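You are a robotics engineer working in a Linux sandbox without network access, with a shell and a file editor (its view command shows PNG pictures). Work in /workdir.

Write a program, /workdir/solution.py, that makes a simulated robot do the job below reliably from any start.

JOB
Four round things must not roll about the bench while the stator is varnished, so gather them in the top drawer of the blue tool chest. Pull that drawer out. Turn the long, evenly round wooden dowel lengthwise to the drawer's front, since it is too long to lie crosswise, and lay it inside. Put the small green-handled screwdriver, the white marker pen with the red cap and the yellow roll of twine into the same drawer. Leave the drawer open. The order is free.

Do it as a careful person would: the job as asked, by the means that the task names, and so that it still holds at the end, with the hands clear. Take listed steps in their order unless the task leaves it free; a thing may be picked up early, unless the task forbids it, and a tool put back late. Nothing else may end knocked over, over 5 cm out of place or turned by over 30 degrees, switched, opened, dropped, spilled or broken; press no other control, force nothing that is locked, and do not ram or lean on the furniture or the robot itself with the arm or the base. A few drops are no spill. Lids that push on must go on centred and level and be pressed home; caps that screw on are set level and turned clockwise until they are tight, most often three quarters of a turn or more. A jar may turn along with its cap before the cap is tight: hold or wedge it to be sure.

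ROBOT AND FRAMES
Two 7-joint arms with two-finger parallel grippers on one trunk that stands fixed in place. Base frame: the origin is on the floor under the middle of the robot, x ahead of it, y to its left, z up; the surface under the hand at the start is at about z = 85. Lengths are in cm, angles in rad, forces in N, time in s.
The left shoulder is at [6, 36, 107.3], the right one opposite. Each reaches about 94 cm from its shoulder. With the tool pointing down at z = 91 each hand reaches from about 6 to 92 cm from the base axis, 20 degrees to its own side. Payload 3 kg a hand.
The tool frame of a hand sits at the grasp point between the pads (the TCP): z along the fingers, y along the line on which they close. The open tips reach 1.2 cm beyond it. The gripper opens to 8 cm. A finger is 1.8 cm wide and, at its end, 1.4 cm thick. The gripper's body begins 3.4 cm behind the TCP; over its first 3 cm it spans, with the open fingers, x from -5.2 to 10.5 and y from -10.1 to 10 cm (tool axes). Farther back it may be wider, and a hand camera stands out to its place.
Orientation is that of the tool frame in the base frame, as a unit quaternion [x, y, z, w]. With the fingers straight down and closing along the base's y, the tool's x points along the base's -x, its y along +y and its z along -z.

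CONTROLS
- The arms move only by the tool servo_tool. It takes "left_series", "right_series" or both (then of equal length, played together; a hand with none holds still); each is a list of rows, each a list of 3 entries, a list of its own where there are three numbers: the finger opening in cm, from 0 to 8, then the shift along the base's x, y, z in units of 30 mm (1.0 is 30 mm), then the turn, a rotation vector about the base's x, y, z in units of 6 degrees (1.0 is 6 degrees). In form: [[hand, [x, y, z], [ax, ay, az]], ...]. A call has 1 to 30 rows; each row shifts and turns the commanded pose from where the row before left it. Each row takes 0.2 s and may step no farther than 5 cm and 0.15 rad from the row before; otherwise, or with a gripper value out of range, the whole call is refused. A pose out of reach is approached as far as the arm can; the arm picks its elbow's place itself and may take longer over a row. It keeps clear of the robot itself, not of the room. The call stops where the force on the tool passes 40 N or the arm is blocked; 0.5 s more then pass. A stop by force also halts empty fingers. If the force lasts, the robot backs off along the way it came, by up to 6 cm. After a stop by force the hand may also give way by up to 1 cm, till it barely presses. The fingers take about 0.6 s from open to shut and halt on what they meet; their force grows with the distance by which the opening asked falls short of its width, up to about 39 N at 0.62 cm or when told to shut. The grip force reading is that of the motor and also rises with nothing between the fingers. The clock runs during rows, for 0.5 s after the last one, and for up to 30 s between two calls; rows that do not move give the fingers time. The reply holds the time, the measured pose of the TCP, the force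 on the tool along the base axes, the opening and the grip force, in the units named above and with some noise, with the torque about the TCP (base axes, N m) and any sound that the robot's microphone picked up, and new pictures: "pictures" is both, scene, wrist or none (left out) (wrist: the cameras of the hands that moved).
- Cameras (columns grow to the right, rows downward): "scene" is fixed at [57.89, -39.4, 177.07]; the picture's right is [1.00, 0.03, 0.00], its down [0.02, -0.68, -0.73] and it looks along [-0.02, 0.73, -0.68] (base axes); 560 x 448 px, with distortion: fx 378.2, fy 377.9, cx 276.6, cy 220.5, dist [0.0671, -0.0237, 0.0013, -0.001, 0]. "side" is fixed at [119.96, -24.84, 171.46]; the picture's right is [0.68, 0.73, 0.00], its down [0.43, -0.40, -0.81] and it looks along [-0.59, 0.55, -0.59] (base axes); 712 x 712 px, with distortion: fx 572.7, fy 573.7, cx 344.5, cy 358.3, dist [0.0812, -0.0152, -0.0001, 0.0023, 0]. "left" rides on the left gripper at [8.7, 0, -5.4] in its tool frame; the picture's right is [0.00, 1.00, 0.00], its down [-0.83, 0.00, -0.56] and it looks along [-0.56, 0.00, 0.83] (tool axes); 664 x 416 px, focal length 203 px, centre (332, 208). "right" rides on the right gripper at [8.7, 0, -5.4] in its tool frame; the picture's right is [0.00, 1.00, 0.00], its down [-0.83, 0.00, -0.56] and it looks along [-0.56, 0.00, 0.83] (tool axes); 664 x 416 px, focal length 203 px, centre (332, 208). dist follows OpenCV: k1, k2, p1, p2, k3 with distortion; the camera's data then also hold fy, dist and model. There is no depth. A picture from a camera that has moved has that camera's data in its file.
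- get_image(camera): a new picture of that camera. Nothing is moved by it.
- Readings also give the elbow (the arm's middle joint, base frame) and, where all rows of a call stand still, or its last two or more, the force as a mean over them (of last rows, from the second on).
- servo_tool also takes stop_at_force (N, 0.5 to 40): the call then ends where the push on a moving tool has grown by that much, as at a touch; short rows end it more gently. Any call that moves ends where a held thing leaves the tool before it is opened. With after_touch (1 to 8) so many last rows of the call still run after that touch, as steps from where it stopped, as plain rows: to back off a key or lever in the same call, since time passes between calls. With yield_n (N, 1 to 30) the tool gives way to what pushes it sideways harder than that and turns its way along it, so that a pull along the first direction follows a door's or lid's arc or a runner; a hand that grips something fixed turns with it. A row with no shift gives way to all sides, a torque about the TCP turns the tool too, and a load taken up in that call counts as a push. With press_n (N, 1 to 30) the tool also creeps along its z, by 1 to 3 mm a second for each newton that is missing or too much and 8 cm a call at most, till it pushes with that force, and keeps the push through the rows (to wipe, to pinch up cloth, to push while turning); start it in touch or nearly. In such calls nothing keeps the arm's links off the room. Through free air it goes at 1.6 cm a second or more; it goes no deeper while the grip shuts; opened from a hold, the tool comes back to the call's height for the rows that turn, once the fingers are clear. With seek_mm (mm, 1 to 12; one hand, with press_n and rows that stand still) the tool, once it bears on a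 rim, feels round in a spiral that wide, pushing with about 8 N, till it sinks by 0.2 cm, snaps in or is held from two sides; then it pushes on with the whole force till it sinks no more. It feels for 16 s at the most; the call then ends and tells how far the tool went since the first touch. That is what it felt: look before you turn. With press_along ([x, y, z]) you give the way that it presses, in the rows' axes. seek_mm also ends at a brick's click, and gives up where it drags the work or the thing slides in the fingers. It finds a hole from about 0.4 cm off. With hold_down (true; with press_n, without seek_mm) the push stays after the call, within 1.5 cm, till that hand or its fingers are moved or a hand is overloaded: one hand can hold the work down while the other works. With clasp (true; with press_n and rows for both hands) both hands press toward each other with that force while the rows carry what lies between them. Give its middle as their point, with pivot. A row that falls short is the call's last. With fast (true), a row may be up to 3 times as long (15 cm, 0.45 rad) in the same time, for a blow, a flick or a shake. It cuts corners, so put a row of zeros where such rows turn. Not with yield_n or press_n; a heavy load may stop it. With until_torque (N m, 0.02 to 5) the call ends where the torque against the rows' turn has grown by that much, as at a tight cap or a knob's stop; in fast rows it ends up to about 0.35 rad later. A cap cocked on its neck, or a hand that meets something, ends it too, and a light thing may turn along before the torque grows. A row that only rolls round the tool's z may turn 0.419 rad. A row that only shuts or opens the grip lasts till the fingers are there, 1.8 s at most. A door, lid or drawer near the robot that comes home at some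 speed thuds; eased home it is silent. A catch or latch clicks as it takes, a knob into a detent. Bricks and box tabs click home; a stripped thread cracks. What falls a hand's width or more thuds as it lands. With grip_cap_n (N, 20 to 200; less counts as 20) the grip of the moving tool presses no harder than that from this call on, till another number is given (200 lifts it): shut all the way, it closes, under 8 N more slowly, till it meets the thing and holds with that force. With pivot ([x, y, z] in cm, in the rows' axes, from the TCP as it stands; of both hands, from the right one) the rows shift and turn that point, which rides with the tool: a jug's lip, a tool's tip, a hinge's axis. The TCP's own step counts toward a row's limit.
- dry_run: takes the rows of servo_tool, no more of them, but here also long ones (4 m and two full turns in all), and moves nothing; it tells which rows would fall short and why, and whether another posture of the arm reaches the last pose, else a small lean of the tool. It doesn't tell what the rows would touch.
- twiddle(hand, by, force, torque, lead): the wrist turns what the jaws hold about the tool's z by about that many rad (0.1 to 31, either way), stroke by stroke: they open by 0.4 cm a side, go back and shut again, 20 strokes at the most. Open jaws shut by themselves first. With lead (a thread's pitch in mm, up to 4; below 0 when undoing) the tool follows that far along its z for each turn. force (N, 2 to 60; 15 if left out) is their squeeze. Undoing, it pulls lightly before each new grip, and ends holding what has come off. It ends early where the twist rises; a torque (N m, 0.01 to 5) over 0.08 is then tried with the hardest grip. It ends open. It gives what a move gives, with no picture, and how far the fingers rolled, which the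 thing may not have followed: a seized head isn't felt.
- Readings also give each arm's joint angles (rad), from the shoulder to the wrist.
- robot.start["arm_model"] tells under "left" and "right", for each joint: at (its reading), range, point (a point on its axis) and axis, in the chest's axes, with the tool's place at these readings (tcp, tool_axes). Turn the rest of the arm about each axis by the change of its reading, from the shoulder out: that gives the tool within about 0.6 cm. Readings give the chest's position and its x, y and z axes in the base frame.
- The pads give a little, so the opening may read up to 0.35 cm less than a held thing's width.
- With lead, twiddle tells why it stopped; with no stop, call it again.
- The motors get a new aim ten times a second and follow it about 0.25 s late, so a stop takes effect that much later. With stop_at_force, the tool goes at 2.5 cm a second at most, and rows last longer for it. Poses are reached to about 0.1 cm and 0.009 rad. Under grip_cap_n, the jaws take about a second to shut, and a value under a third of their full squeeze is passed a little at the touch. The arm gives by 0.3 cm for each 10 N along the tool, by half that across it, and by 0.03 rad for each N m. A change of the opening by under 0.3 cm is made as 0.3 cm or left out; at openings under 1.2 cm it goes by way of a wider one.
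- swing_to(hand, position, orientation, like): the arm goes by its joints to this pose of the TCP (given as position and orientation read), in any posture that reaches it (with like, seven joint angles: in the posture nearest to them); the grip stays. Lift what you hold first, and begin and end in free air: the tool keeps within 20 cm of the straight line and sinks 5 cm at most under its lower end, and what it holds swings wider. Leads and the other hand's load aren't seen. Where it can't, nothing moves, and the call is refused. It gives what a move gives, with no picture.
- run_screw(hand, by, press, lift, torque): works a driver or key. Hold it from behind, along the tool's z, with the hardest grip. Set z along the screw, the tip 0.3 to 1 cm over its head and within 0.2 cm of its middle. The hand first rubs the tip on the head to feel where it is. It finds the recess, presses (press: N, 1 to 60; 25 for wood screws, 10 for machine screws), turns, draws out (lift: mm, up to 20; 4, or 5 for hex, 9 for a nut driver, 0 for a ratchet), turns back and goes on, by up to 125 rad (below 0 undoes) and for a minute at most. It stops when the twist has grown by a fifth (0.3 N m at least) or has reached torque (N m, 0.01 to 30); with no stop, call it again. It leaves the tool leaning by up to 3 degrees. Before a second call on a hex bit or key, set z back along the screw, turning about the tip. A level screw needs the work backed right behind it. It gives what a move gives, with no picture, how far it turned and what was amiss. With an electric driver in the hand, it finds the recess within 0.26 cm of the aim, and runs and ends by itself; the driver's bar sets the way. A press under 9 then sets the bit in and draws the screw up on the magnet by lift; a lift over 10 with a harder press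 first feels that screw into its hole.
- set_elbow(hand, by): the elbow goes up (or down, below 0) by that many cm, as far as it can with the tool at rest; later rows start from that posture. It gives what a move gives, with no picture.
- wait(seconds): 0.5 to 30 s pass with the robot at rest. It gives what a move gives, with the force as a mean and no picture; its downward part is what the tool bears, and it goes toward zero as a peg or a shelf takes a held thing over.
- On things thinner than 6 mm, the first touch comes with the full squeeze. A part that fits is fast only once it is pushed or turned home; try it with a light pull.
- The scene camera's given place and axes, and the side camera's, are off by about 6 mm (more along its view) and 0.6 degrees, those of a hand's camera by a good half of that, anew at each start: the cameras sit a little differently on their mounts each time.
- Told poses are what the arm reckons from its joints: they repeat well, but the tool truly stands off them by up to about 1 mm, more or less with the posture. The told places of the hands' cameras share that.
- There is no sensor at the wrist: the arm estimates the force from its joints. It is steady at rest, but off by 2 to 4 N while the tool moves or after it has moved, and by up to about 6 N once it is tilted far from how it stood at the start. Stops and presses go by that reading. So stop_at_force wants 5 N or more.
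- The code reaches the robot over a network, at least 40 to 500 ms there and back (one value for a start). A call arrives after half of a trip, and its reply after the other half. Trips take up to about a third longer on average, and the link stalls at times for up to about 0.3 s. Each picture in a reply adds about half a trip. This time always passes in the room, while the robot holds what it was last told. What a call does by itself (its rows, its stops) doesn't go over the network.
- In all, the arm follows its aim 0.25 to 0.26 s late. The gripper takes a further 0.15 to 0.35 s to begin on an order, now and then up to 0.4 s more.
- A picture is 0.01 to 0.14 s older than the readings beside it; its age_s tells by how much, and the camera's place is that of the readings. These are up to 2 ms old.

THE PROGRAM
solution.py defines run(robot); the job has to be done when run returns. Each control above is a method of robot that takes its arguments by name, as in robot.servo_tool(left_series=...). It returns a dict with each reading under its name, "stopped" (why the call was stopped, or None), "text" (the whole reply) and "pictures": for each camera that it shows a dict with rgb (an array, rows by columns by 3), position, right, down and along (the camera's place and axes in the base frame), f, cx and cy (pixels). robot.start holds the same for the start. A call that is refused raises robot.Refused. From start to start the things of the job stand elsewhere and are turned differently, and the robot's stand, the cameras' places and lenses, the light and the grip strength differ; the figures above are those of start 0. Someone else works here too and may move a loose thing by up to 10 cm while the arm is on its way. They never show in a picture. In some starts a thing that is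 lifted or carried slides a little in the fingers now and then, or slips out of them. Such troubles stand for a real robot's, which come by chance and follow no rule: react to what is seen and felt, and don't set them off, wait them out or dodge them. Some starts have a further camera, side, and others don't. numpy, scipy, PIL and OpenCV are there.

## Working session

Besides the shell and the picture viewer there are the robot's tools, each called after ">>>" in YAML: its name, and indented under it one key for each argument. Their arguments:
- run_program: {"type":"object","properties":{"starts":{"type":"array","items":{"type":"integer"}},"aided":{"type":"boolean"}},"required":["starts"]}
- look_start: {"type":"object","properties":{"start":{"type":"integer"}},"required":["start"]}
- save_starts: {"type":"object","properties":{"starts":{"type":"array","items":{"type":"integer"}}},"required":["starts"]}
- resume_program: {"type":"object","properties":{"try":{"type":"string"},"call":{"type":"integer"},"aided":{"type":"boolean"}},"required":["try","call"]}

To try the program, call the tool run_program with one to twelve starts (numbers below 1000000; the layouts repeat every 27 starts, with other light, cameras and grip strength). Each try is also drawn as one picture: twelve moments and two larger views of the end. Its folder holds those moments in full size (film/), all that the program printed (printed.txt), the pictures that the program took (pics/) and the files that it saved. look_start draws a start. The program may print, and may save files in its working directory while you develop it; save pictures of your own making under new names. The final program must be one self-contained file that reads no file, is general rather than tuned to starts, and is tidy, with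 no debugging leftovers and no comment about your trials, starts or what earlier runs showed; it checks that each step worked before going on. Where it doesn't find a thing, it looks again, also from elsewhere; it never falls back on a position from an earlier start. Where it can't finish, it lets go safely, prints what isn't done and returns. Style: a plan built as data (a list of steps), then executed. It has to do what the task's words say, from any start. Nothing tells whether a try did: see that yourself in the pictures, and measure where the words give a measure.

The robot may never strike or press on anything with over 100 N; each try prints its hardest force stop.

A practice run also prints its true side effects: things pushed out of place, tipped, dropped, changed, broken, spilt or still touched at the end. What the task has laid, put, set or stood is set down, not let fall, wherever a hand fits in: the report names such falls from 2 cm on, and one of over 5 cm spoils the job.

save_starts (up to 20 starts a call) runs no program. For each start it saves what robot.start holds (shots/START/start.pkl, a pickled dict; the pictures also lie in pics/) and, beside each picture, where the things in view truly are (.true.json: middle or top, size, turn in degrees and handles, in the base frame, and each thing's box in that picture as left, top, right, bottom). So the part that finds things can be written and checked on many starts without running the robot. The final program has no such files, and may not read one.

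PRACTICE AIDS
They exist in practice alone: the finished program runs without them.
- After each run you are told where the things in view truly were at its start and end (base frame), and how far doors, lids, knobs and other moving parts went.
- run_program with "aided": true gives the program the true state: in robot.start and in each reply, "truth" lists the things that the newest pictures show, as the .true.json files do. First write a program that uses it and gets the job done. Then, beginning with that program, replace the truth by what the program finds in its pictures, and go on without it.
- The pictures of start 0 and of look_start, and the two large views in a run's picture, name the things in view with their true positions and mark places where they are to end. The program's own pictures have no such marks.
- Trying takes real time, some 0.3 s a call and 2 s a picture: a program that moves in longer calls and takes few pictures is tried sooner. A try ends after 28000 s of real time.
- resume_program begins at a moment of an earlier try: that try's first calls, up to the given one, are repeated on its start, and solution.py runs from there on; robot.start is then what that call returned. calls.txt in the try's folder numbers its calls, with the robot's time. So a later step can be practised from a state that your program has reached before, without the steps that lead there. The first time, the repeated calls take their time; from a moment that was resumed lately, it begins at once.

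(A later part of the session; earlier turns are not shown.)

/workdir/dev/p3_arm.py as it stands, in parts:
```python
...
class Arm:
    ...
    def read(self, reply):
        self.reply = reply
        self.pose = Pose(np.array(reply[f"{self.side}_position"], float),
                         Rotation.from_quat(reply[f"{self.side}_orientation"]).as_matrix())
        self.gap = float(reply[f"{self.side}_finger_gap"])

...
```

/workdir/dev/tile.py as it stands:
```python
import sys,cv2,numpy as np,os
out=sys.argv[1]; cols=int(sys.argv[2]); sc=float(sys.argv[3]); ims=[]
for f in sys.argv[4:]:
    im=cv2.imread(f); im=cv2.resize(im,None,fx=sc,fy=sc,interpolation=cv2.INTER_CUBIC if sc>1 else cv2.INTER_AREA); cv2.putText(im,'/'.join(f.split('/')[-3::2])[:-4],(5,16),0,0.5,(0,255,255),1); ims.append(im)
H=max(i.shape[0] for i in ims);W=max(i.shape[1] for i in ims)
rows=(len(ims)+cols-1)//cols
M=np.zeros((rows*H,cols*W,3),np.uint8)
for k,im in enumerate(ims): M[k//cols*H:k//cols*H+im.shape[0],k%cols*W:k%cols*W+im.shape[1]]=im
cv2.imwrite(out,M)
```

>>> run_program:
  starts: [1,3,5,6,8,9,11,12,14,15,17,10]
  aided: true

```text
start 1: the program ran to its end; ended at 415 s after 167 calls; force stops 0; side effects: none; picture: runs/010_start1/film.png
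truly, at the start (base frame, cm): top tool chest drawer middle [74.9, 68.2, 108.0], slid to 0.0 (shut 0.0, open 17.5); wooden dowel middle [63.3, 31.5, 86.3], turned 58.0 degrees; small screwdriver middle [64.8, 10.3, 86.1], turned 111.0 degrees; marker pen middle [43.5, 28.4, 85.9], turned 69.0 degrees; lacing twine roll middle [66.9, 26.9, 87.7], turned -116.0 degrees
truly, at the end (base frame, cm): top tool chest drawer middle [65.8, 53.2, 108.0], slid to 17.5 (shut 0.0, open 17.5); wooden dowel middle [71.2, 50.1, 108.3], turned -21.0 degrees; top tool chest drawer inside top [68.7, 58.1, 107.0], turned -31.0 degrees; small screwdriver middle [54.9, 66.4, 108.0], turned 58.0 degrees; marker pen middle [57.7, 62.0, 107.9], turned -121.0 degrees; lacing twine roll middle [64.1, 61.0, 109.7], turned -32.0 degrees
truly, parts that move: top tool chest drawer slides from 0 (shut) to 175 (open) mm: 0 at the start, 0 to 175 on the way, 175 at the end; second tool chest drawer slides from 0 (shut) to 175 (open) mm: 0 at the start, 0 to 0 on the way, 0 at the end; diagonal pliers handle turns from 0 (shut) to 32 (open) degrees: 0 at the start, 0 to 0 on the way, 0 at the end; third tool chest drawer slides from 0 (shut) to 175 (open) mm: 0 at the start, 0 to 0 on the way, 0 at the end; bottom tool chest drawer slides from 0 (shut) to 175 (open) mm: 0 at the start, 0 to 0 on the way, 0 at the end; black steel box lid turns from 0 (shut) to 110 (open) degrees: -0 at the start, -0 to -0 on the way, -0 at the end

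start 3: the program ran to its end; ended at 390 s after 168 calls; force stops 0; side effects: none; picture: runs/010_start3/film.png
truly, at the start (base frame, cm): top tool chest drawer middle [74.8, 73.2, 108.0], slid to 0.0 (shut 0.0, open 17.5); wooden dowel middle [63.2, 36.5, 86.3], turned 58.0 degrees; small screwdriver middle [40.0, 11.5, 86.1], turned -87.0 degrees; marker pen middle [42.8, 27.6, 85.9], turned 20.0 degrees; lacing twine roll middle [66.9, 31.9, 87.7], turned -116.0 degrees
truly, at the end (base frame, cm): top tool chest drawer middle [65.8, 58.3, 108.0], slid to 17.5 (shut 0.0, open 17.5); wooden dowel middle [71.0, 55.4, 108.3], turned -31.0 degrees; top tool chest drawer inside top [68.7, 63.1, 107.0], turned -31.0 degrees; small screwdriver middle [53.8, 72.2, 108.0], turned 59.0 degrees; marker pen middle [56.7, 67.9, 107.9], turned -121.0 degrees; lacing twine roll middle [63.3, 66.2, 109.7], turned -21.0 degrees
truly, parts that move: top tool chest drawer slides from 0 (shut) to 175 (open) mm: 0 at the start, 0 to 175 on the way, 175 at the end; varnish brush bristles turns from -40 (shut) to 40 (open) degrees: 0.1 at the start, 0.1 to 0.1 on the way, 0.1 at the end; diagonal pliers handle turns from 0 (shut) to 32 (open) degrees: 0 at the start, 0 to 0 on the way, 0 at the end; second tool chest drawer slides from 0 (shut) to 175 (open) mm: 0 at the start, 0 to 0 on the way, 0 at the end; third tool chest drawer slides from 0 (shut) to 175 (open) mm: 0 at the start, 0 to 0 on the way, 0 at the end; bottom tool chest drawer slides from 0 (shut) to 175 (open) mm: 0 at the start, 0 to 0 on the way, 0 at the end; black steel box lid turns from 0 (shut) to 110 (open) degrees: -0 at the start, -0 to -0 on the way, -0 at the end

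start 5: the program ran to its end; ended at 419 s after 175 calls; force stops 0; side effects: none; picture: runs/010_start5/film.png
truly, at the start (base frame, cm): top tool chest drawer middle [69.9, 68.2, 108.0], slid to 0.0 (shut 0.0, open 17.5); wooden dowel middle [58.3, 31.5, 86.3], turned 58.0 degrees; small screwdriver middle [52.2, 7.3, 86.1], turned 0.0 degrees; marker pen middle [40.4, 16.1, 85.9], turned -160.0 degrees; lacing twine roll middle [61.9, 26.9, 87.7], turned -116.0 degrees; varnish tin middle [44.9, -4.4, 91.5], turned -90.0 degrees
truly, at the end (base frame, cm): top tool chest drawer middle [60.8, 53.3, 108.0], slid to 17.5 (shut 0.0, open 17.5); wooden dowel middle [66.3, 50.0, 108.3], turned -31.0 degrees; top tool chest drawer inside top [63.7, 58.1, 107.0], turned -31.0 degrees; small screwdriver middle [49.5, 66.5, 108.0], turned 59.0 degrees; marker pen middle [52.2, 62.2, 107.8], turned -121.0 degrees; lacing twine roll middle [58.8, 61.0, 109.7], turned -31.0 degrees
truly, parts that move: top tool chest drawer slides from 0 (shut) to 175 (open) mm: 0 at the start, 0 to 175 on the way, 175 at the end; second tool chest drawer slides from 0 (shut) to 175 (open) mm: 0 at the start, 0 to 0 on the way, 0 at the end; third tool chest drawer slides from 0 (shut) to 175 (open) mm: 0 at the start, 0 to 0 on the way, 0 at the end; diagonal pliers handle turns from 0 (shut) to 32 (open) degrees: 0 at the start, 0 to 0 on the way, 0 at the end; varnish brush bristles turns from -40 (shut) to 40 (open) degrees: 0.1 at the start, 0.1 to 0.1 on the way, 0.1 at the end; bottom tool chest drawer slides from 0 (shut) to 175 (open) mm: 0 at the start, 0 to 0 on the way, 0 at the end; black steel box lid turns from 0 (shut) to 110 (open) degrees: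 -0 at the start, -0 to -0 on the way, -0 at the end
Trouble: the marker pen has moved

start 6: the program ran to its end; ended at 433 s after 176 calls; force stops 0; side effects: none; picture: runs/010_start6/film.png
truly, at the start (base frame, cm): top tool chest drawer middle [74.9, 68.2, 108.0], slid to 0.0 (shut 0.0, open 17.5); wooden dowel middle [63.3, 31.5, 86.3], turned 58.0 degrees; small screwdriver middle [46.7, 19.6, 86.1], turned 82.0 degrees; marker pen middle [61.0, 11.1, 85.9], turned 54.0 degrees; lacing twine roll middle [66.9, 26.9, 87.7], turned -116.0 degrees
truly, at the end (base frame, cm): top tool chest drawer middle [65.8, 53.2, 108.0], slid to 17.5 (shut 0.0, open 17.5); wooden dowel middle [70.8, 50.0, 108.3], turned -32.0 degrees; top tool chest drawer inside top [68.7, 58.1, 107.0], turned -31.0 degrees; small screwdriver middle [54.8, 66.5, 108.0], turned 58.0 degrees; marker pen middle [57.7, 62.0, 107.9], turned -122.0 degrees; lacing twine roll middle [63.9, 61.3, 109.7], turned -32.0 degrees
truly, parts that move: top tool chest drawer slides from 0 (shut) to 175 (open) mm: 0 at the start, 0 to 175 on the way, 175 at the end; second tool chest drawer slides from 0 (shut) to 175 (open) mm: 0 at the start, 0 to 0 on the way, 0 at the end; varnish brush bristles turns from -40 (shut) to 40 (open) degrees: 0.1 at the start, 0.1 to 0.1 on the way, 0.1 at the end; diagonal pliers handle turns from 0 (shut) to 32 (open) degrees: 0 at the start, 0 to 0 on the way, 0 at the end; third tool chest drawer slides from 0 (shut) to 175 (open) mm: 0 at the start, 0 to 0 on the way, 0 at the end; bottom tool chest drawer slides from 0 (shut) to 175 (open) mm: 0 at the start, 0 to 0 on the way, 0 at the end; black steel box lid turns from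 0 (shut) to 110 (open) degrees: -0 at the start, -0 to -0 on the way, -0 at the end
Trouble: the marker pen has moved

start 8: the program ran to its end; ended at 427 s after 175 calls; force stops 0; side effects: none; picture: runs/010_start8/film.png
truly, at the start (base frame, cm): top tool chest drawer middle [69.8, 73.2, 108.0], slid to 0.0 (shut 0.0, open 17.5); wooden dowel middle [58.2, 36.5, 86.3], turned 58.0 degrees; small screwdriver middle [39.3, 10.0, 86.1], turned 16.0 degrees; marker pen middle [36.7, 26.5, 85.9], turned 48.0 degrees; lacing twine roll middle [61.9, 31.9, 87.7], turned -116.0 degrees
truly, at the end (base frame, cm): top tool chest drawer middle [60.8, 58.3, 108.0], slid to 17.5 (shut 0.0, open 17.5); wooden dowel middle [66.2, 55.5, 108.3], turned -31.0 degrees; top tool chest drawer inside top [63.7, 63.1, 107.0], turned -31.0 degrees; small screwdriver middle [49.1, 72.3, 108.0], turned 59.0 degrees; marker pen middle [51.7, 67.8, 107.9], turned 59.0 degrees; lacing twine roll middle [58.4, 66.2, 109.7], turned -21.0 degrees
truly, parts that move: top tool chest drawer slides from 0 (shut) to 175 (open) mm: 0 at the start, 0 to 175 on the way, 175 at the end; second tool chest drawer slides from 0 (shut) to 175 (open) mm: 0 at the start, 0 to 0 on the way, 0 at the end; diagonal pliers handle turns from 0 (shut) to 32 (open) degrees: 0 at the start, 0 to 0 on the way, 0 at the end; varnish brush bristles turns from -40 (shut) to 40 (open) degrees: 0.1 at the start, 0.1 to 0.1 on the way, 0.1 at the end; third tool chest drawer slides from 0 (shut) to 175 (open) mm: 0 at the start, 0 to 0 on the way, 0 at the end; bottom tool chest drawer slides from 0 (shut) to 175 (open) mm: 0 at the start, 0 to 0 on the way, 0 at the end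; black steel box lid turns from 0 (shut) to 110 (open) degrees: -0 at the start, -0 to -0 on the way, -0 at the end
Trouble: the marker pen has moved

start 9: the program ran to its end; ended at 424 s after 167 calls; force stops 0; side effects: none; picture: runs/010_start9/film.png
truly, at the start (base frame, cm): top tool chest drawer middle [74.8, 68.2, 108.0], slid to 0.0 (shut 0.0, open 17.5); wooden dowel middle [63.2, 31.5, 86.3], turned 58.0 degrees; small screwdriver middle [58.7, 10.7, 86.1], turned -133.0 degrees; marker pen middle [40.5, 24.8, 85.9], turned -146.0 degrees; lacing twine roll middle [66.9, 26.9, 87.7], turned -116.0 degrees
truly, at the end (base frame, cm): top tool chest drawer middle [65.8, 53.3, 108.0], slid to 17.5 (shut 0.0, open 17.5); wooden dowel middle [71.2, 50.4, 108.3], turned -31.0 degrees; top tool chest drawer inside top [68.7, 58.1, 107.0], turned -31.0 degrees; small screwdriver middle [54.7, 66.7, 108.0], turned 59.0 degrees; marker pen middle [57.1, 62.4, 107.9], turned -121.0 degrees; lacing twine roll middle [63.4, 61.3, 109.7], turned -31.0 degrees
truly, parts that move: top tool chest drawer slides from 0 (shut) to 175 (open) mm: 0 at the start, 0 to 175 on the way, 175 at the end; second tool chest drawer slides from 0 (shut) to 175 (open) mm: 0 at the start, 0 to 0 on the way, 0 at the end; varnish brush bristles turns from -40 (shut) to 40 (open) degrees: 0.1 at the start, 0.1 to 0.1 on the way, 0.1 at the end; diagonal pliers handle turns from 0 (shut) to 32 (open) degrees: 0 at the start, 0 to 0 on the way, 0 at the end; third tool chest drawer slides from 0 (shut) to 175 (open) mm: 0 at the start, 0 to 0 on the way, 0 at the end; bottom tool chest drawer slides from 0 (shut) to 175 (open) mm: 0 at the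 start, 0 to 0 on the way, 0 at the end; black steel box lid turns from 0 (shut) to 110 (open) degrees: -0 at the start, -0 to -0 on the way, -0 at the end

start 11: the program ran to its end; ended at 391 s after 166 calls; force stops 0; side effects: none; picture: runs/010_start11/film.png
truly, at the start (base frame, cm): top tool chest drawer middle [74.8, 68.2, 108.0], slid to 0.0 (shut 0.0, open 17.5); wooden dowel middle [63.2, 31.5, 86.3], turned 58.0 degrees; small screwdriver middle [64.4, 10.7, 86.1], turned 58.0 degrees; marker pen middle [43.0, 21.7, 85.9], turned -168.0 degrees; lacing twine roll middle [66.9, 26.9, 87.7], turned -116.0 degrees; varnish tin middle [49.9, -4.3, 91.5], turned -90.0 degrees
truly, at the end (base frame, cm): top tool chest drawer middle [65.8, 53.3, 108.0], slid to 17.5 (shut 0.0, open 17.5); wooden dowel middle [71.5, 50.0, 108.3], turned -31.0 degrees; top tool chest drawer inside top [68.7, 58.1, 107.0], turned -31.0 degrees; small screwdriver middle [54.3, 66.7, 108.0], turned 59.0 degrees; marker pen middle [57.3, 61.8, 107.9], turned -121.0 degrees; lacing twine roll middle [64.7, 60.1, 109.7], turned -31.0 degrees
truly, parts that move: top tool chest drawer slides from 0 (shut) to 175 (open) mm: 0 at the start, 0 to 175 on the way, 175 at the end; second tool chest drawer slides from 0 (shut) to 175 (open) mm: 0 at the start, 0 to 0 on the way, 0 at the end; varnish brush bristles turns from -40 (shut) to 40 (open) degrees: 0.1 at the start, 0.1 to 0.1 on the way, 0.1 at the end; diagonal pliers handle turns from 0 (shut) to 32 (open) degrees: 0 at the start, 0 to 0 on the way, 0 at the end; third tool chest drawer slides from 0 (shut) to 175 (open) mm: 0 at the start, 0 to 0 on the way, 0 at the end; bottom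 tool chest drawer slides from 0 (shut) to 175 (open) mm: 0 at the start, 0 to 0 on the way, 0 at the end; black steel box lid turns from 0 (shut) to 110 (open) degrees: -0 at the start, -0 to -0 on the way, -0 at the end

start 12: the program ran to its end; ended at 424 s after 167 calls; force stops 0; side effects: none; picture: runs/010_start12/film.png
truly, at the start (base frame, cm): top tool chest drawer middle [69.9, 68.2, 108.0], slid to 0.0 (shut 0.0, open 17.5); wooden dowel middle [58.3, 31.5, 86.3], turned 58.0 degrees; small screwdriver middle [53.6, 6.2, 86.1], turned -180.0 degrees; marker pen middle [36.6, 26.7, 85.9], turned 139.0 degrees; lacing twine roll middle [61.9, 26.9, 87.7], turned -116.0 degrees
truly, at the end (base frame, cm): top tool chest drawer middle [60.8, 53.3, 108.0], slid to 17.5 (shut 0.0, open 17.5); wooden dowel middle [66.0, 50.0, 108.3], turned 159.0 degrees; top tool chest drawer inside top [63.7, 58.1, 107.0], turned -31.0 degrees; small screwdriver middle [50.1, 66.2, 108.0], turned 58.0 degrees; marker pen middle [52.8, 61.6, 107.9], turned -122.0 degrees; lacing twine roll middle [59.3, 60.4, 109.7], turned -32.0 degrees
truly, parts that move: top tool chest drawer slides from 0 (shut) to 175 (open) mm: 0 at the start, 0 to 175 on the way, 175 at the end; second tool chest drawer slides from 0 (shut) to 175 (open) mm: 0 at the start, 0 to 0 on the way, 0 at the end; third tool chest drawer slides from 0 (shut) to 175 (open) mm: 0 at the start, 0 to 0 on the way, 0 at the end; diagonal pliers handle turns from 0 (shut) to 32 (open) degrees: 0 at the start, 0 to 0 on the way, 0 at the end; varnish brush bristles turns from -40 (shut) to 40 (open) degrees: 0.1 at the start, 0.1 to 0.1 on the way, 0.1 at the end; bottom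 tool chest drawer slides from 0 (shut) to 175 (open) mm: 0 at the start, 0 to 0 on the way, 0 at the end; black steel box lid turns from 0 (shut) to 110 (open) degrees: -0 at the start, -0 to -0 on the way, -0 at the end

start 14: the program ran to its end; ended at 403 s after 166 calls; force stops 0; side effects: none; picture: runs/010_start14/film.png
truly, at the start (base frame, cm): top tool chest drawer middle [79.9, 63.2, 108.0], slid to 0.0 (shut 0.0, open 17.5); wooden dowel middle [68.3, 26.5, 86.3], turned 58.0 degrees; small screwdriver middle [52.7, 1.2, 86.1], turned -175.0 degrees; marker pen middle [49.1, 16.3, 85.9], turned 173.0 degrees; lacing twine roll middle [71.9, 21.9, 87.7], turned -116.0 degrees
truly, at the end (base frame, cm): top tool chest drawer middle [70.8, 48.2, 108.0], slid to 17.5 (shut 0.0, open 17.5); wooden dowel middle [73.5, 47.0, 108.3], turned 158.0 degrees; top tool chest drawer inside top [73.7, 53.1, 107.0], turned -31.0 degrees; small screwdriver middle [59.8, 61.4, 108.0], turned 58.0 degrees; marker pen middle [62.4, 57.1, 107.9], turned -121.0 degrees; lacing twine roll middle [68.8, 56.1, 109.7], turned -31.0 degrees
truly, parts that move: top tool chest drawer slides from 0 (shut) to 175 (open) mm: 0 at the start, 0 to 175 on the way, 175 at the end; diagonal pliers handle turns from 0 (shut) to 32 (open) degrees: 0 at the start, 0 to 0 on the way, 0 at the end; second tool chest drawer slides from 0 (shut) to 175 (open) mm: 0 at the start, 0 to 0 on the way, 0 at the end; third tool chest drawer slides from 0 (shut) to 175 (open) mm: 0 at the start, 0 to 0 on the way, 0 at the end; bottom tool chest drawer slides from 0 (shut) to 175 (open) mm: 0 at the start, 0 to 0 on the way, 0 at the end; black steel box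 lid turns from 0 (shut) to 110 (open) degrees: -0 at the start, -0 to -0 on the way, -0 at the end

start 15: the program ran to its end; ended at 450 s after 191 calls; force stops 0; side effects: none; picture: runs/010_start15/film.png
truly, at the start (base frame, cm): top tool chest drawer middle [74.8, 68.2, 108.0], slid to 0.0 (shut 0.0, open 17.5); wooden dowel middle [63.2, 31.5, 86.3], turned 58.0 degrees; small screwdriver middle [51.7, 10.0, 86.1], turned 60.0 degrees; marker pen middle [42.2, 28.1, 85.9], turned 36.0 degrees; lacing twine roll middle [66.9, 26.9, 87.7], turned -116.0 degrees
truly, at the end (base frame, cm): top tool chest drawer middle [65.8, 53.3, 108.0], slid to 17.5 (shut 0.0, open 17.5); wooden dowel middle [71.2, 50.1, 108.3], turned -32.0 degrees; top tool chest drawer inside top [68.7, 58.1, 107.0], turned -31.0 degrees; small screwdriver middle [54.5, 66.5, 108.0], turned 58.0 degrees; marker pen middle [57.4, 62.4, 107.9], turned -122.0 degrees; lacing twine roll middle [63.8, 61.0, 109.7], turned -31.0 degrees
truly, parts that move: top tool chest drawer slides from 0 (shut) to 175 (open) mm: 0 at the start, 0 to 175 on the way, 175 at the end; second tool chest drawer slides from 0 (shut) to 175 (open) mm: 0 at the start, 0 to 0 on the way, 0 at the end; varnish brush bristles turns from -40 (shut) to 40 (open) degrees: 0.1 at the start, 0.1 to 0.1 on the way, 0.1 at the end; diagonal pliers handle turns from 0 (shut) to 32 (open) degrees: 0 at the start, 0 to 0 on the way, 0 at the end; third tool chest drawer slides from 0 (shut) to 175 (open) mm: 0 at the start, 0 to 0 on the way, 0 at the end; bottom tool chest drawer slides from 0 (shut) to 175 (open) mm: 0 at the start, 0 to 0 on the way, 0 at the end; black steel box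 lid turns from 0 (shut) to 110 (open) degrees: -0 at the start, -0 to -0 on the way, -0 at the end

start 17: the program ran to its end; ended at 362 s after 176 calls; force stops 0; side effects: none; picture: runs/010_start17/film.png
truly, at the start (base frame, cm): top tool chest drawer middle [74.8, 68.2, 108.0], slid to 0.0 (shut 0.0, open 17.5); wooden dowel middle [63.2, 31.5, 86.3], turned 58.0 degrees; small screwdriver middle [55.3, 7.8, 86.1], turned 22.0 degrees; marker pen middle [48.1, 23.8, 85.9], turned -120.0 degrees; lacing twine roll middle [66.9, 26.9, 87.7], turned -116.0 degrees
truly, at the end (base frame, cm): top tool chest drawer middle [65.8, 53.3, 108.0], slid to 17.5 (shut 0.0, open 17.5); wooden dowel middle [70.9, 50.3, 108.3], turned 149.0 degrees; top tool chest drawer inside top [68.7, 58.1, 107.0], turned -31.0 degrees; small screwdriver middle [53.7, 67.0, 108.0], turned 59.0 degrees; marker pen middle [56.4, 62.8, 107.9], turned -121.0 degrees; lacing twine roll middle [66.9, 26.9, 87.7], turned -116.0 degrees
truly, parts that move: top tool chest drawer slides from 0 (shut) to 175 (open) mm: 0 at the start, 0 to 175 on the way, 175 at the end; second tool chest drawer slides from 0 (shut) to 175 (open) mm: 0 at the start, 0 to 0 on the way, 0 at the end; diagonal pliers handle turns from 0 (shut) to 32 (open) degrees: 0 at the start, 0 to 0 on the way, 0 at the end; third tool chest drawer slides from 0 (shut) to 175 (open) mm: 0 at the start, 0 to 0 on the way, 0 at the end; bottom tool chest drawer slides from 0 (shut) to 175 (open) mm: 0 at the start, 0 to 0 on the way, 0 at the end; black steel box lid turns from 0 (shut) to 110 (open) degrees: -0 at the start, -0 to -0 on the way, -0 at the end
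Trouble: there is no room to grasp the roll of twine
Trouble: there is no room to grasp the roll of twine
Trouble: there is no room to grasp the roll of twine
Trouble: there is no room to grasp the roll of twine
Trouble: there is no room to grasp the roll of twine
Trouble: there is no room to grasp the roll of twine
Trouble: there is no room to grasp the roll of twine
Trouble: there is no room to grasp the roll of twine
Trouble: there is no room to grasp the roll of twine
Not done: lay the roll of twine in the drawer

start 10: the program ran to its end; ended at 407 s after 167 calls; force stops 0; side effects: none; picture: runs/010_start10/film.png
truly, at the start (base frame, cm): top tool chest drawer middle [79.8, 63.2, 108.0], slid to 0.0 (shut 0.0, open 17.5); wooden dowel middle [68.2, 26.5, 86.3], turned 58.0 degrees; small screwdriver middle [61.2, 4.2, 86.1], turned -151.0 degrees; marker pen middle [44.4, 18.0, 85.9], turned 135.0 degrees; lacing twine roll middle [71.9, 21.9, 87.7], turned -116.0 degrees
truly, at the end (base frame, cm): top tool chest drawer middle [70.8, 48.3, 108.0], slid to 17.5 (shut 0.0, open 17.5); wooden dowel middle [72.6, 47.5, 108.3], turned -21.0 degrees; top tool chest drawer inside top [73.7, 53.1, 107.0], turned -31.0 degrees; small screwdriver middle [59.1, 62.0, 108.0], turned 59.0 degrees; marker pen middle [61.5, 57.6, 107.9], turned -121.0 degrees; lacing twine roll middle [67.5, 56.3, 109.7], turned -21.0 degrees
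truly, parts that move: top tool chest drawer slides from 0 (shut) to 175 (open) mm: 0 at the start, 0 to 175 on the way, 175 at the end; diagonal pliers handle turns from 0 (shut) to 32 (open) degrees: 0 at the start, 0 to 0 on the way, 0 at the end; second tool chest drawer slides from 0 (shut) to 175 (open) mm: 0 at the start, 0 to 0 on the way, 0 at the end; third tool chest drawer slides from 0 (shut) to 175 (open) mm: 0 at the start, 0 to 0 on the way, 0 at the end; bottom tool chest drawer slides from 0 (shut) to 175 (open) mm: 0 at the start, 0 to 0 on the way, 0 at the end; black steel box lid turns from 0 (shut) to 110 (open) degrees: -0 at the start, -0 to -0 on the way, -0 at the end
```

```bash
cd /workdir/dev && cat > inhand.sh <<'E'
#!/bin/bash
# true in-hand place vs belief, only where they differ by more than $2
python - "$@" <<'P'
import sys,re,glob,numpy as np
thr=float(sys.argv[2]) if len(sys.argv)>2 else 0.5
for f in sorted(glob.glob(f'/workdir/runs/{sys.argv[1]}*/log.txt')):
    L=open(f).read().split('\n'); true=None
    for l in L:
        m=re.match(r"  TRUE inhand (k\d+) \[([^]]*)\] (.*)",l)
        if m: true=(m[1],np.array(m[2].split(),float),m[3])
        m=re.search(r"look_at_load.*\] (\w+) .* (f[-0-9.]+) .*inhand \[([^]]*)\] \[([^]]*)\] <- \[([^]]*)\] \[([^]]*)\]",l)
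        if m and true:
            est,ax,bel,bax=(np.array(m[i].split(),float) for i in (3,4,5,6))
            if np.abs(true[1]-bel).max()>thr or np.abs(true[1]-est).max()>thr+float(sys.argv[3] if len(sys.argv)>3 else 9): print(f.split('/')[3],true[0],m[1],m[2],'true',true[1],'belief',bel,bax[2],'est',est,ax[2])
            true=None
P
E
chmod +x inhand.sh; ./inhand.sh 010 0.5; grep -h 'place cost.*23.38' ../runs/010_start{1,12,14,10}/log.txt; grep 'Grasp' ../runs/010_start{1,12,14,10,3}/log.txt | cut -c1-100; python tile.py ../view/a.png 2 2.0 ../runs/010_start17/relief.png ../runs/008_start17/relief.png;  grep -c . ../runs/010_start17/log.txt; grep 'find_thing roll' ../runs/010_start17/log.txt | head -8
```

```text
010_start1 k46 wooden f0.59 true [-0.26  0.06  0.93] belief [-0.01  0.05  0.38] 0.0 est [0.73 0.05 0.38] 0.06
010_start1 k47 wooden f0.71 true [-0.21  0.02  0.92] belief [-0.01  0.05  0.38] 0.0 est [0.83 0.05 0.38] 0.05
010_start1 k48 wooden f0.73 true [-0.18 -0.02  0.94] belief [-0.01  0.05  0.38] 0.0 est [1.74 0.05 0.38] 0.03
010_start10 k37 roll f0.70 true [-0.38 -0.13  0.41] belief [-0.97 -0.01  0.35] 0.0 est [-0.37 -0.01  0.35] -0.21
010_start10 k38 roll f0.76 true [-0.37 -0.16  0.4 ] belief [-0.97 -0.01  0.35] 0.0 est [-2.31 -0.01  0.35] -0.04
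010_start10 k39 roll f0.82 true [-0.27 -0.    0.98] belief [-0.97 -0.01  0.35] 0.0 est [-1.21 -0.01  0.35] 0.04
010_start10 k40 roll f0.86 true [-0.35 -0.02  0.96] belief [-0.97 -0.01  0.35] 0.0 est [-1.18 -0.01  0.35] 0.05
010_start11 k37 roll f0.73 true [-0.27 -0.03  0.41] belief [-1.02 -0.04  0.37] -0.0 est [-0.68 -0.04  0.37] 0.13
010_start11 k38 roll f0.77 true [-0.34 -0.06  0.35] belief [-1.02 -0.04  0.37] -0.0 est [-1.98 -0.04  0.37] -0.04
010_start11 k39 roll f0.80 true [-0.32  0.02  0.33] belief [-1.02 -0.04  0.37] -0.0 est [-0.9  -0.04  0.37] -0.18
010_start11 k40 roll f0.79 true [-0.27 -0.    0.38] belief [-1.02 -0.04  0.37] -0.0 est [-1.64 -0.04  0.37] -0.06
010_start12 k37 roll f0.71 true [-0.44 -0.03  0.46] belief [-0.99 -0.08  0.4 ] 0.0 est [-0.21 -0.08  0.4 ] 0.2
010_start12 k39 roll f0.78 true [-0.45  0.03  0.43] belief [-0.99 -0.08  0.4 ] 0.0 est [-1.17 -0.08  0.4 ] -0.17
010_start12 k40 roll f0.84 true [-0.44 -0.01  0.44] belief [-0.99 -0.08  0.4 ] 0.0 est [-0.71 -0.08  0.4 ] -0.2
010_start14 k37 roll f0.72 true [-0.39 -0.08  0.34] belief [-0.96 -0.03  0.34] 0.0 est [-0.3  -0.03  0.34] -0.2
010_start14 k38 roll f0.70 true [-0.31 -0.08  0.34] belief [-0.96 -0.03  0.34] 0.0 est [-0.09 -0.03  0.34] -0.17
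010_start14 k39 roll f0.77 true [-0.35  0.02  0.28] belief [-0.96 -0.03  0.34] 0.0 est [-1.76 -0.02  0.34] 0.0
010_start14 k40 roll f0.82 true [-0.36  0.01  0.31] belief [-0.96 -0.03  0.34] 0.0 est [-1.13 -0.03  0.34] 0.16
010_start15 k43 roll f0.65 true [-0.4   0.01  0.37] belief [-0.97  0.    0.32] -0.0 est [-1.03  0.    0.32] 0.1
010_start15 k44 roll f0.68 true [-0.42  0.04  0.34] belief [-0.97  0.    0.32] -0.0 est [-2.17  0.    0.31] 0.04
010_start15 k45 roll f0.80 true [-0.4   0.01  0.36] belief [-0.97  0.    0.32] -0.0 est [-1.25  0.    0.32] -0.06
010_start15 k46 roll f0.84 true [-0.38 -0.05  0.34] belief [-0.97  0.    0.32] -0.0 est [-1.2   0.    0.32] -0.05
010_start5 k39 roll f0.73 true [-0.38 -0.05  0.41] belief [-0.95  0.06  0.34] 0.0 est [-0.34  0.06  0.34] 0.21
010_start5 k41 roll f0.83 true [-0.4  -0.07  0.38] belief [-0.95  0.06  0.34] 0.0 est [-0.81  0.06  0.34] -0.16
010_start5 k42 roll f0.84 true [-0.37  0.01  0.41] belief [-0.95  0.06  0.34] 0.0 est [-0.62  0.06  0.34] -0.21
010_start8 k39 roll f0.69 true [-0.39 -0.    0.4 ] belief [-1.02  0.05  0.32] -0.0 est [-0.46  0.05  0.32] -0.08
010_start8 k40 roll f0.74 true [-0.41  0.08  0.44] belief [-1.02  0.05  0.32] -0.0 est [-1.86  0.06  0.32] 0.04
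010_start8 k41 roll f0.74 true [-0.49  0.07  0.38] belief [-1.02  0.05  0.32] -0.0 est [-1.41  0.06  0.32] 0.12
010_start8 k42 roll f0.83 true [-0.45  0.08  0.36] belief [-1.02  0.05  0.32] -0.0 est [-1.05  0.05  0.32] 0.21
010_start9 k37 roll f0.71 true [-0.41  0.01  0.49] belief [-0.94 -0.06  0.42] 0.0 est [-0.16 -0.07  0.42] 0.16
010_start9 k39 roll f0.68 true [-0.38  0.01  0.39] belief [-0.94 -0.06  0.42] 0.0 est [-0.94 -0.06  0.42] 0.08
010_start9 k40 roll f0.66 true [-0.37  0.01  0.45] belief [-0.94 -0.06  0.42] 0.0 est [-0.51 -0.07  0.42] 0.14
  place cost 3.00 at [11.4   6.5  23.38] ang 90 n3 [0.2s]
  place cost 3.00 at [11.4   6.5  23.38] ang -90 n3 [0.2s]
  place cost 3.00 at [11.4   6.5  23.38] ang 90 n3 [0.2s]
  place cost 3.14 at [11.4   6.5  23.38] ang -90 n3 [0.2s]
  place cost 3.14 at [11.4   6.5  23.38] ang 90 n3 [0.2s]
  place cost 3.00 at [11.4   6.5  23.38] ang -90 n3 [0.2s]
  place cost 3.00 at [11.4   6.5  23.38] ang 90 n3 [0.2s]
  place cost 3.36 at [11.4   5.1  23.38] ang -90 n3 [0.3s]
  place cost 3.36 at [11.4   5.1  23.38] ang 90 n3 [0.3s]
  place cost 3.00 at [11.4   6.5  23.38] ang -90 n3 [0.2s]
  place cost 3.00 at [11.4   6.5  23.38] ang 90 n3 [0.2s]
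  place cost 3.75 at [11.4   3.7  23.38] ang -90 n3 [0.3s]
  place cost 3.75 at [11.4   3.7  23.38] ang 90 n3 [0.3s]
  place cost 3.00 at [11.4   6.5  23.38] ang -90 n3 [0.2s]
  place cost 3.00 at [11.4   6.5  23.38] ang 90 n3 [0.2s]
  place cost 4.18 at [11.4   3.   23.38] ang -90 n3 [0.3s]
  place cost 4.25 at [11.    6.5  23.38] ang 100 n3 [0.4s]
  place cost 4.66 at [11.    6.5  23.38] ang 100 n3 [0.3s]
  place cost 4.66 at [11.    6.5  23.38] ang -80 n3 [0.3s]
  place cost 4.26 at [11.    6.5  23.38] ang 100 n3 [0.3s]
  place cost 4.71 at [11.4   6.5  23.38] ang -80 n3 [0.4s]
  place cost 4.71 at [11.4   6.5  23.38] ang 100 n3 [0.3s]
  place cost 4.26 at [11.    6.5  23.38] ang -80 n3 [0.3s]
  place cost 5.28 at [10.6   6.5  23.38] ang 100 n3 [0.3s]
  place cost 4.32 at [11.4   6.5  23.38] ang -80 n3 [0.3s]
  place cost 4.32 at [11.4   6.5  23.38] ang 100 n3 [0.3s]
  place cost 5.28 at [10.6   6.5  23.38] ang -80 n3 [0.3s]
  place cost 4.54 at [10.6   6.5  23.38] ang 100 n3 [0.3s]
  place cost 5.42 at [11.8   6.5  23.38] ang -80 n3 [0.3s]
  place cost 4.40 at [10.2   6.5  23.38] ang 100 n3 [0.3s]
  place cost 5.55 at [11.8   6.5  23.38] ang -80 n3 [0.4s]
  place cost 5.42 at [11.8   6.5  23.38] ang 100 n3 [0.4s]
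  place cost 4.54 at [10.6   6.5  23.38] ang -80 n3 [0.3s]
  place cost 4.46 at [11.    6.5  23.38] ang -80 n3 [0.8s]
  place cost 5.41 at [11.    2.3  23.38] ang 100 n3 [0.5s]
  place cost 5.41 at [11.    2.3  23.38] ang -80 n3 [0.5s]
  place cost 5.07 at [10.6   4.4  23.38] ang 100 n3 [0.4s]
  place cost 5.07 at [10.6   4.4  23.38] ang -80 n3 [0.4s]
  place cost 4.57 at [10.2   5.8  23.38] ang 100 n3 [0.4s]
  place cost 5.25 at [11.    3.   23.38] ang -80 n3 [0.5s]
  place cost 5.32 at [11.    2.3  23.38] ang 100 n3 [0.6s]
  place cost 5.32 at [11.    2.3  23.38] ang -80 n3 [0.5s]
  place cost 5.00 at [10.6   5.1  23.38] ang 100 n3 [0.4s]
  place cost 5.00 at [10.6   5.1  23.38] ang -80 n3 [0.4s]
  place cost 4.52 at [10.2   6.5  23.38] ang 100 n3 [0.3s]
  place cost 5.19 at [11.    2.3  23.38] ang 100 n3 [0.4s]
../runs/010_start1/log.txt:< grasp (Grasp(t-7.5 way1 p0 r0 k0 play3.0 run7), True) [5.4s]
../runs/010_start1/log.txt:< grasp (Grasp(t0.3 way1 p0 r0 k0 play3.0 run7), True) [0.3s]
../runs/010_start1/log.txt:< grasp (Grasp(t1.0 way1 p0 r0 k0 play3.0 run7), True) [14.5s]
../runs/010_start1/log.txt:< grasp (Grasp(t0.0 way-1 p0 r0 k0 play3.0 run7), True) [8.6s]
../runs/010_start12/log.txt:< grasp (Grasp(t-5.5 way-1 p0 r0 k0 play3.0 run7), True) [2.4s]
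../runs/010_start12/log.txt:< grasp (Grasp(t-0.7 way1 p0 r0 k0 play3.0 run7), True) [1.0s]
../runs/010_start12/log.txt:< grasp (Grasp(t-1.0 way-1 p0 r0 k0 play3.0 run7), True) [26.8s]
../runs/010_start12/log.txt:< grasp (Grasp(t0.0 way1 p0 r0 k0 play3.0 run7), True) [12.3s]
../runs/010_start14/log.txt:< grasp (Grasp(t-5.5 way-1 p0 r0 k35 play3.0 run7), True) [7.5s]
../runs/010_start14/log.txt:< grasp (Grasp(t0.3 way1 p0 r0 k0 play3.0 run7), True) [0.3s]
../runs/010_start14/log.txt:< grasp (Grasp(t1.0 way1 p0 r0 k0 play3.0 run7), True) [26.8s]
../runs/010_start14/log.txt:< grasp (Grasp(t1.0 way1 p0 r0 k0 play3.0 run7), True) [17.6s]
../runs/010_start10/log.txt:< grasp (Grasp(t-5.5 way-1 p0 r0 k0 play3.0 run7), True) [3.0s]
../runs/010_start10/log.txt:< grasp (Grasp(t0.3 way1 p0 r0 k0 play3.0 run7), True) [0.1s]
../runs/010_start10/log.txt:< grasp (Grasp(t1.0 way1 p0 r0 k0 play3.0 run7), True) [21.4s]
../runs/010_start10/log.txt:< grasp (Grasp(t-1.0 way-1 p0 r0 k0 play3.0 run7), True) [16.2s]
../runs/010_start3/log.txt:< grasp (Grasp(t-5.5 way-1 p0 r0 k0 play3.0 run7), True) [1.1s]
../runs/010_start3/log.txt:< grasp (Grasp(t0.3 way1 p0 r0 k0 play3.0 run7), True) [0.2s]
../runs/010_start3/log.txt:< grasp (Grasp(t-1.0 way-1 p0 r0 k0 play3.0 run7), True) [10.0s]
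../runs/010_start3/log.txt:< grasp (Grasp(t0.0 way-1 p0 r0 k0 play3.0 run7), True) [8.6s]
410
< find_thing roll o [67.17 26.82 87.75] yaw154 f0.69 err(0.3 0.0 0.0 -0) [1.9s]
< find_thing roll o [ 52.59  78.8  109.75] yaw-4 f0.02 err(-35.6 40.4 22.0 22) [0.3s]
< find_thing roll o [ 52.95  78.15 109.75] yaw-9 f0.01 err(-35.0 39.9 22.0 17) [0.5s]
< find_thing roll o [ 52.14  78.45 109.75] yaw-14 f0.02 err(-35.9 39.9 22.0 12) [0.6s]
< find_thing roll o [67.34 26.69 87.75] yaw157 f0.66 err(0.5 0.0 0.0 3) [0.3s]
< find_thing roll o [67.36 26.63 87.75] yaw158 f0.68 err(0.5 -0.0 0.0 4) [0.2s]
< find_thing roll o [67.22 26.53 87.75] yaw154 f0.66 err(0.5 -0.2 0.0 -0) [0.3s]
< find_thing roll o [ 65.94  54.64 109.75] yaw-35 f0.05 err(-13.0 24.5 22.0 -9) [0.3s]
```

View /workdir/view/a.png

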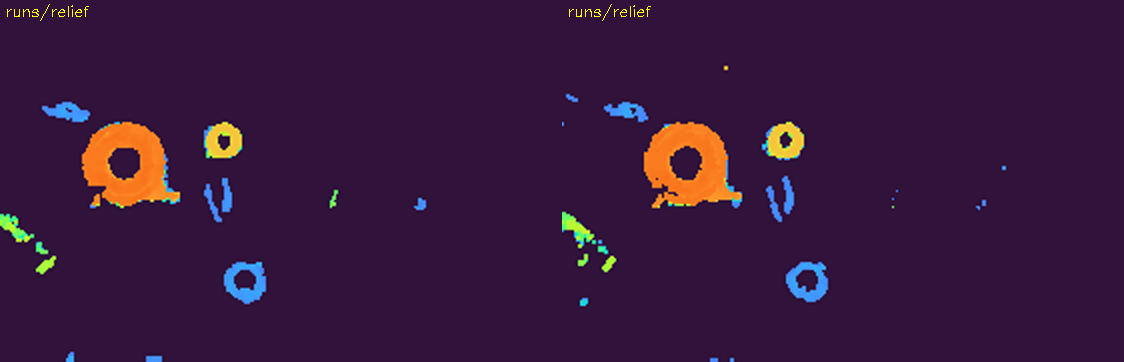

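```bash
cd /workdir/dev && ./inhand.sh 010 -1 | grep screwd | awk '{$1=substr($1,10); print}' | sed 's/screwd //; s/\[ /[/g' | cut -c1-120 | head -56
```

```text
1 k21 f0.75 true [7.62 0.1 0.38] belief [7.46 -0.05 0.43] -0.0 est [7.45 -0.05 0.82] 0.07
1 k22 f0.81 true [7.54 0.03 0.34] belief [7.46 -0.05 0.43] -0.0 est [7.46 -0.05 0.72] 0.05
1 k23 f0.73 true [7.65 -0. 0.44] belief [7.46 -0.05 0.43] -0.0 est [7.21 -0.05 0.71] 0.05
1 k24 f0.86 true [7.61 -0.09 0.47] belief [7.46 -0.05 0.43] -0.0 est [7.44 -0.05 0.99] 0.1
10 k21 f0.67 true [-5.76 0.03 0.48] belief [-5.51 0. 0.53] 0.01 est [-5.84 0. 0.38] -0.02
10 k22 f0.73 true [-5.8 -0.02 0.5 ] belief [-5.51 0. 0.53] 0.01 est [-5.97 0. 0.52] 0.0
10 k23 f0.77 true [-5.49 -0.06 0.48] belief [-5.51 0. 0.53] 0.01 est [-5.74 0. 0.33] -0.03
10 k24 f0.62 true [-5.48 -0.12 0.44] belief [-5.51 0. 0.53] 0.01 est [-6.24 0. 0.38] -0.02
11 k21 f0.64 true [7.69 -0.09 0.41] belief [7.5 0.02 0.46] 0.0 est [7.51 0.02 -0.26] -0.13
11 k22 f0.74 true [7.7 -0.08 0.5 ] belief [7.5 0.02 0.46] 0.0 est [7.55 0.02 0.73] 0.05
11 k23 f0.72 true [7.73 -0.02 0.48] belief [7.5 0.02 0.46] 0.0 est [7.32 0.02 0.33] -0.02
11 k24 f0.81 true [7.69 -0.06 0.5 ] belief [7.5 0.02 0.46] 0.0 est [7.51 0.02 1.04] 0.11
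12 k21 f0.75 true [-5.63 0.02 0.26] belief [-5.51 0.01 0.31] -0.0 est [-5.71 0.01 0.18] -0.02
12 k22 f0.83 true [-5.63 0.01 0.27] belief [-5.51 0.01 0.31] -0.0 est [-5.74 0.01 0.26] -0.01
12 k23 f0.72 true [-5.65 0.06 0.25] belief [-5.51 0.01 0.31] -0.0 est [-5.84 0.01 0.2 ] -0.02
12 k24 f0.61 true [-5.73 0.05 0.31] belief [-5.51 0.01 0.31] -0.0 est [-6.25 0.01 0.33] 0.0
14 k21 f0.65 true [-5.51 -0.07 0.54] belief [-5.51 0.05 0.49] 0.0 est [-5.51 0.05 0.49] 0.0
14 k22 f0.77 true [-5.48 -0.07 0.53] belief [-5.51 0.05 0.49] 0.0 est [-5.51 0.05 0.42] -0.01
14 k23 f0.72 true [-5.4 -0.09 0.52] belief [-5.51 0.05 0.49] 0.0 est [-5.64 0.05 0.59] 0.02
14 k24 f0.60 true [-5.41 -0.08 0.57] belief [-5.51 0.05 0.49] 0.0 est [-6.43 0.04 0.77] 0.05
15 k21 f0.41 true [4.45 0.05 -0.67] belief [4.39 0.02 -0.61] -0.26 est [5.54 0.02 -0.93] -0.26
15 k22 f0.57 true [4.53 -0. -0.58] belief [4.39 0.02 -0.61] -0.26 est [4.93 0.02 -0.7 ] -0.25
15 k23 f0.69 true [4.47 0.01 -0.64] belief [4.39 0.02 -0.61] -0.26 est [3.82 0.02 -0.42] -0.26
15 k24 f0.56 true [4.48 -0.03 -0.63] belief [4.39 0.02 -0.61] -0.26 est [2.83 0.02 -0.97] -0.39
15 k27 f0.63 true [-5.54 -0.06 0.46] belief [-5.51 0.02 0.4 ] -0.0 est [-5.84 0.02 0.37] -0.01
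15 k28 f0.71 true [-5.53 -0.01 0.5 ] belief [-5.51 0.02 0.4 ] -0.0 est [-5.63 0.02 0.17] -0.04
15 k29 f0.71 true [-5.45 0. 0.45] belief [-5.51 0.02 0.4 ] -0.0 est [-5.66 0.02 0.38] -0.01
15 k30 f0.65 true [-5.47 -0.05 0.43] belief [-5.51 0.02 0.4 ] -0.0 est [-6.16 0.02 0.41] 0.0
17 k21 f0.73 true [-5.1 0.04 -0.75] belief [-5.21 -0.1 -0.84] -0.26 est [-5.01 -0.1 -1.02] -0.3
17 k22 f0.66 true [-5.13 0.07 -0.72] belief [-5.21 -0.1 -0.84] -0.26 est [-4.99 -0.1 -1.21] -0.33
17 k23 f0.73 true [-5.14 -0.04 -0.75] belief [-5.21 -0.1 -0.84] -0.26 est [-4.94 -0.1 -1.17] -0.33
17 k24 f0.78 true [-5.17 -0.01 -0.77] belief [-5.21 -0.1 -0.84] -0.26 est [-4.91 -0.1 -0.96] -0.29
3 k21 f0.68 true [-5.58 -0.02 0.38] belief [-5.47 -0.07 0.42] 0.0 est [-5.84 -0.07 0.3 ] -0.02
3 k22 f0.78 true [-5.63 0.07 0.45] belief [-5.47 -0.07 0.42] 0.0 est [-5.25 -0.07 1.66] 0.23
3 k23 f0.57 true [-5.6 0.02 0.46] belief [-5.47 -0.07 0.42] 0.0 est [-5.71 -0.07 0.22] -0.04
3 k24 f0.44 true [-5.55 0.01 0.43] belief [-5.47 -0.07 0.42] 0.0 est [-6.58 -0.08 0.6 ] 0.03
5 k21 f0.70 true [-5.32 -0.03 -0.8 ] belief [-5.28 0.11 -0.85] -0.26 est [-5.24 0.11 -1. ] -0.28
5 k22 f0.75 true [-5.39 0.03 -0.79] belief [-5.28 0.11 -0.85] -0.26 est [-5.28 0.11 -1.03] -0.29
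5 k23 f0.85 true [-5.41 -0.08 -0.61] belief [-5.28 0.11 -0.85] -0.26 est [-5.25 0.11 -0.77] -0.25
5 k24 f0.85 true [-5.44 -0.01 -0.61] belief [-5.28 0.11 -0.85] -0.26 est [-5.39 0.11 -0.85] -0.25
6 k21 f0.77 true [7.5 -0.02 0.34] belief [7.5 -0.05 0.44] 0.0 est [7.49 -0.05 0.13] -0.05
6 k22 f0.85 true [7.53 0.04 0.39] belief [7.5 -0.05 0.44] 0.0 est [7.26 -0.05 0.58] 0.03
6 k23 f0.74 true [7.49 0. 0.42] belief [7.5 -0.05 0.44] 0.0 est [7.39 -0.05 0.79] 0.07
6 k24 f0.86 true [7.5 0.08 0.37] belief [7.5 -0.05 0.44] 0.0 est [7.21 -0.05 0.93] 0.09
8 k21 f0.54 true [-7.69 0.02 0.34] belief [-7.52 -0.04 0.42] 0.0 est [-8.54 -0.04 0.22] -0.03
8 k22 f0.61 true [-7.67 -0. 0.4 ] belief [-7.52 -0.04 0.42] 0.0 est [-8.72 -0.04 0.36] -0.01
8 k23 f0.46 true [-7.67 -0.01 0.41] belief [-7.52 -0.04 0.42] 0.0 est [-8.54 -0.04 -0.17] -0.11
8 k24 f0.51 true [-7.66 0.03 0.41] belief [-7.52 -0.04 0.42] 0.0 est [-9.55 -0.04 0.76] 0.06
9 k21 f0.71 true [-5.41 -0.06 -0.98] belief [-5.28 -0.04 -0.88] -0.26 est [-5.59 -0.04 -0.98] -0.26
9 k22 f0.74 true [-5.42 -0.02 -0.96] belief [-5.28 -0.04 -0.88] -0.26 est [-5.7 -0.04 -0.12] -0.11
9 k23 f0.62 true [-5.39 0.04 -0.9 ] belief [-5.28 -0.04 -0.88] -0.26 est [-5.36 -0.04 -1.41] -0.34
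9 k24 f0.66 true [-5.4 -0.01 -0.93] belief [-5.28 -0.04 -0.88] -0.26 est [-5.42 -0.04 -0.19] -0.13
```

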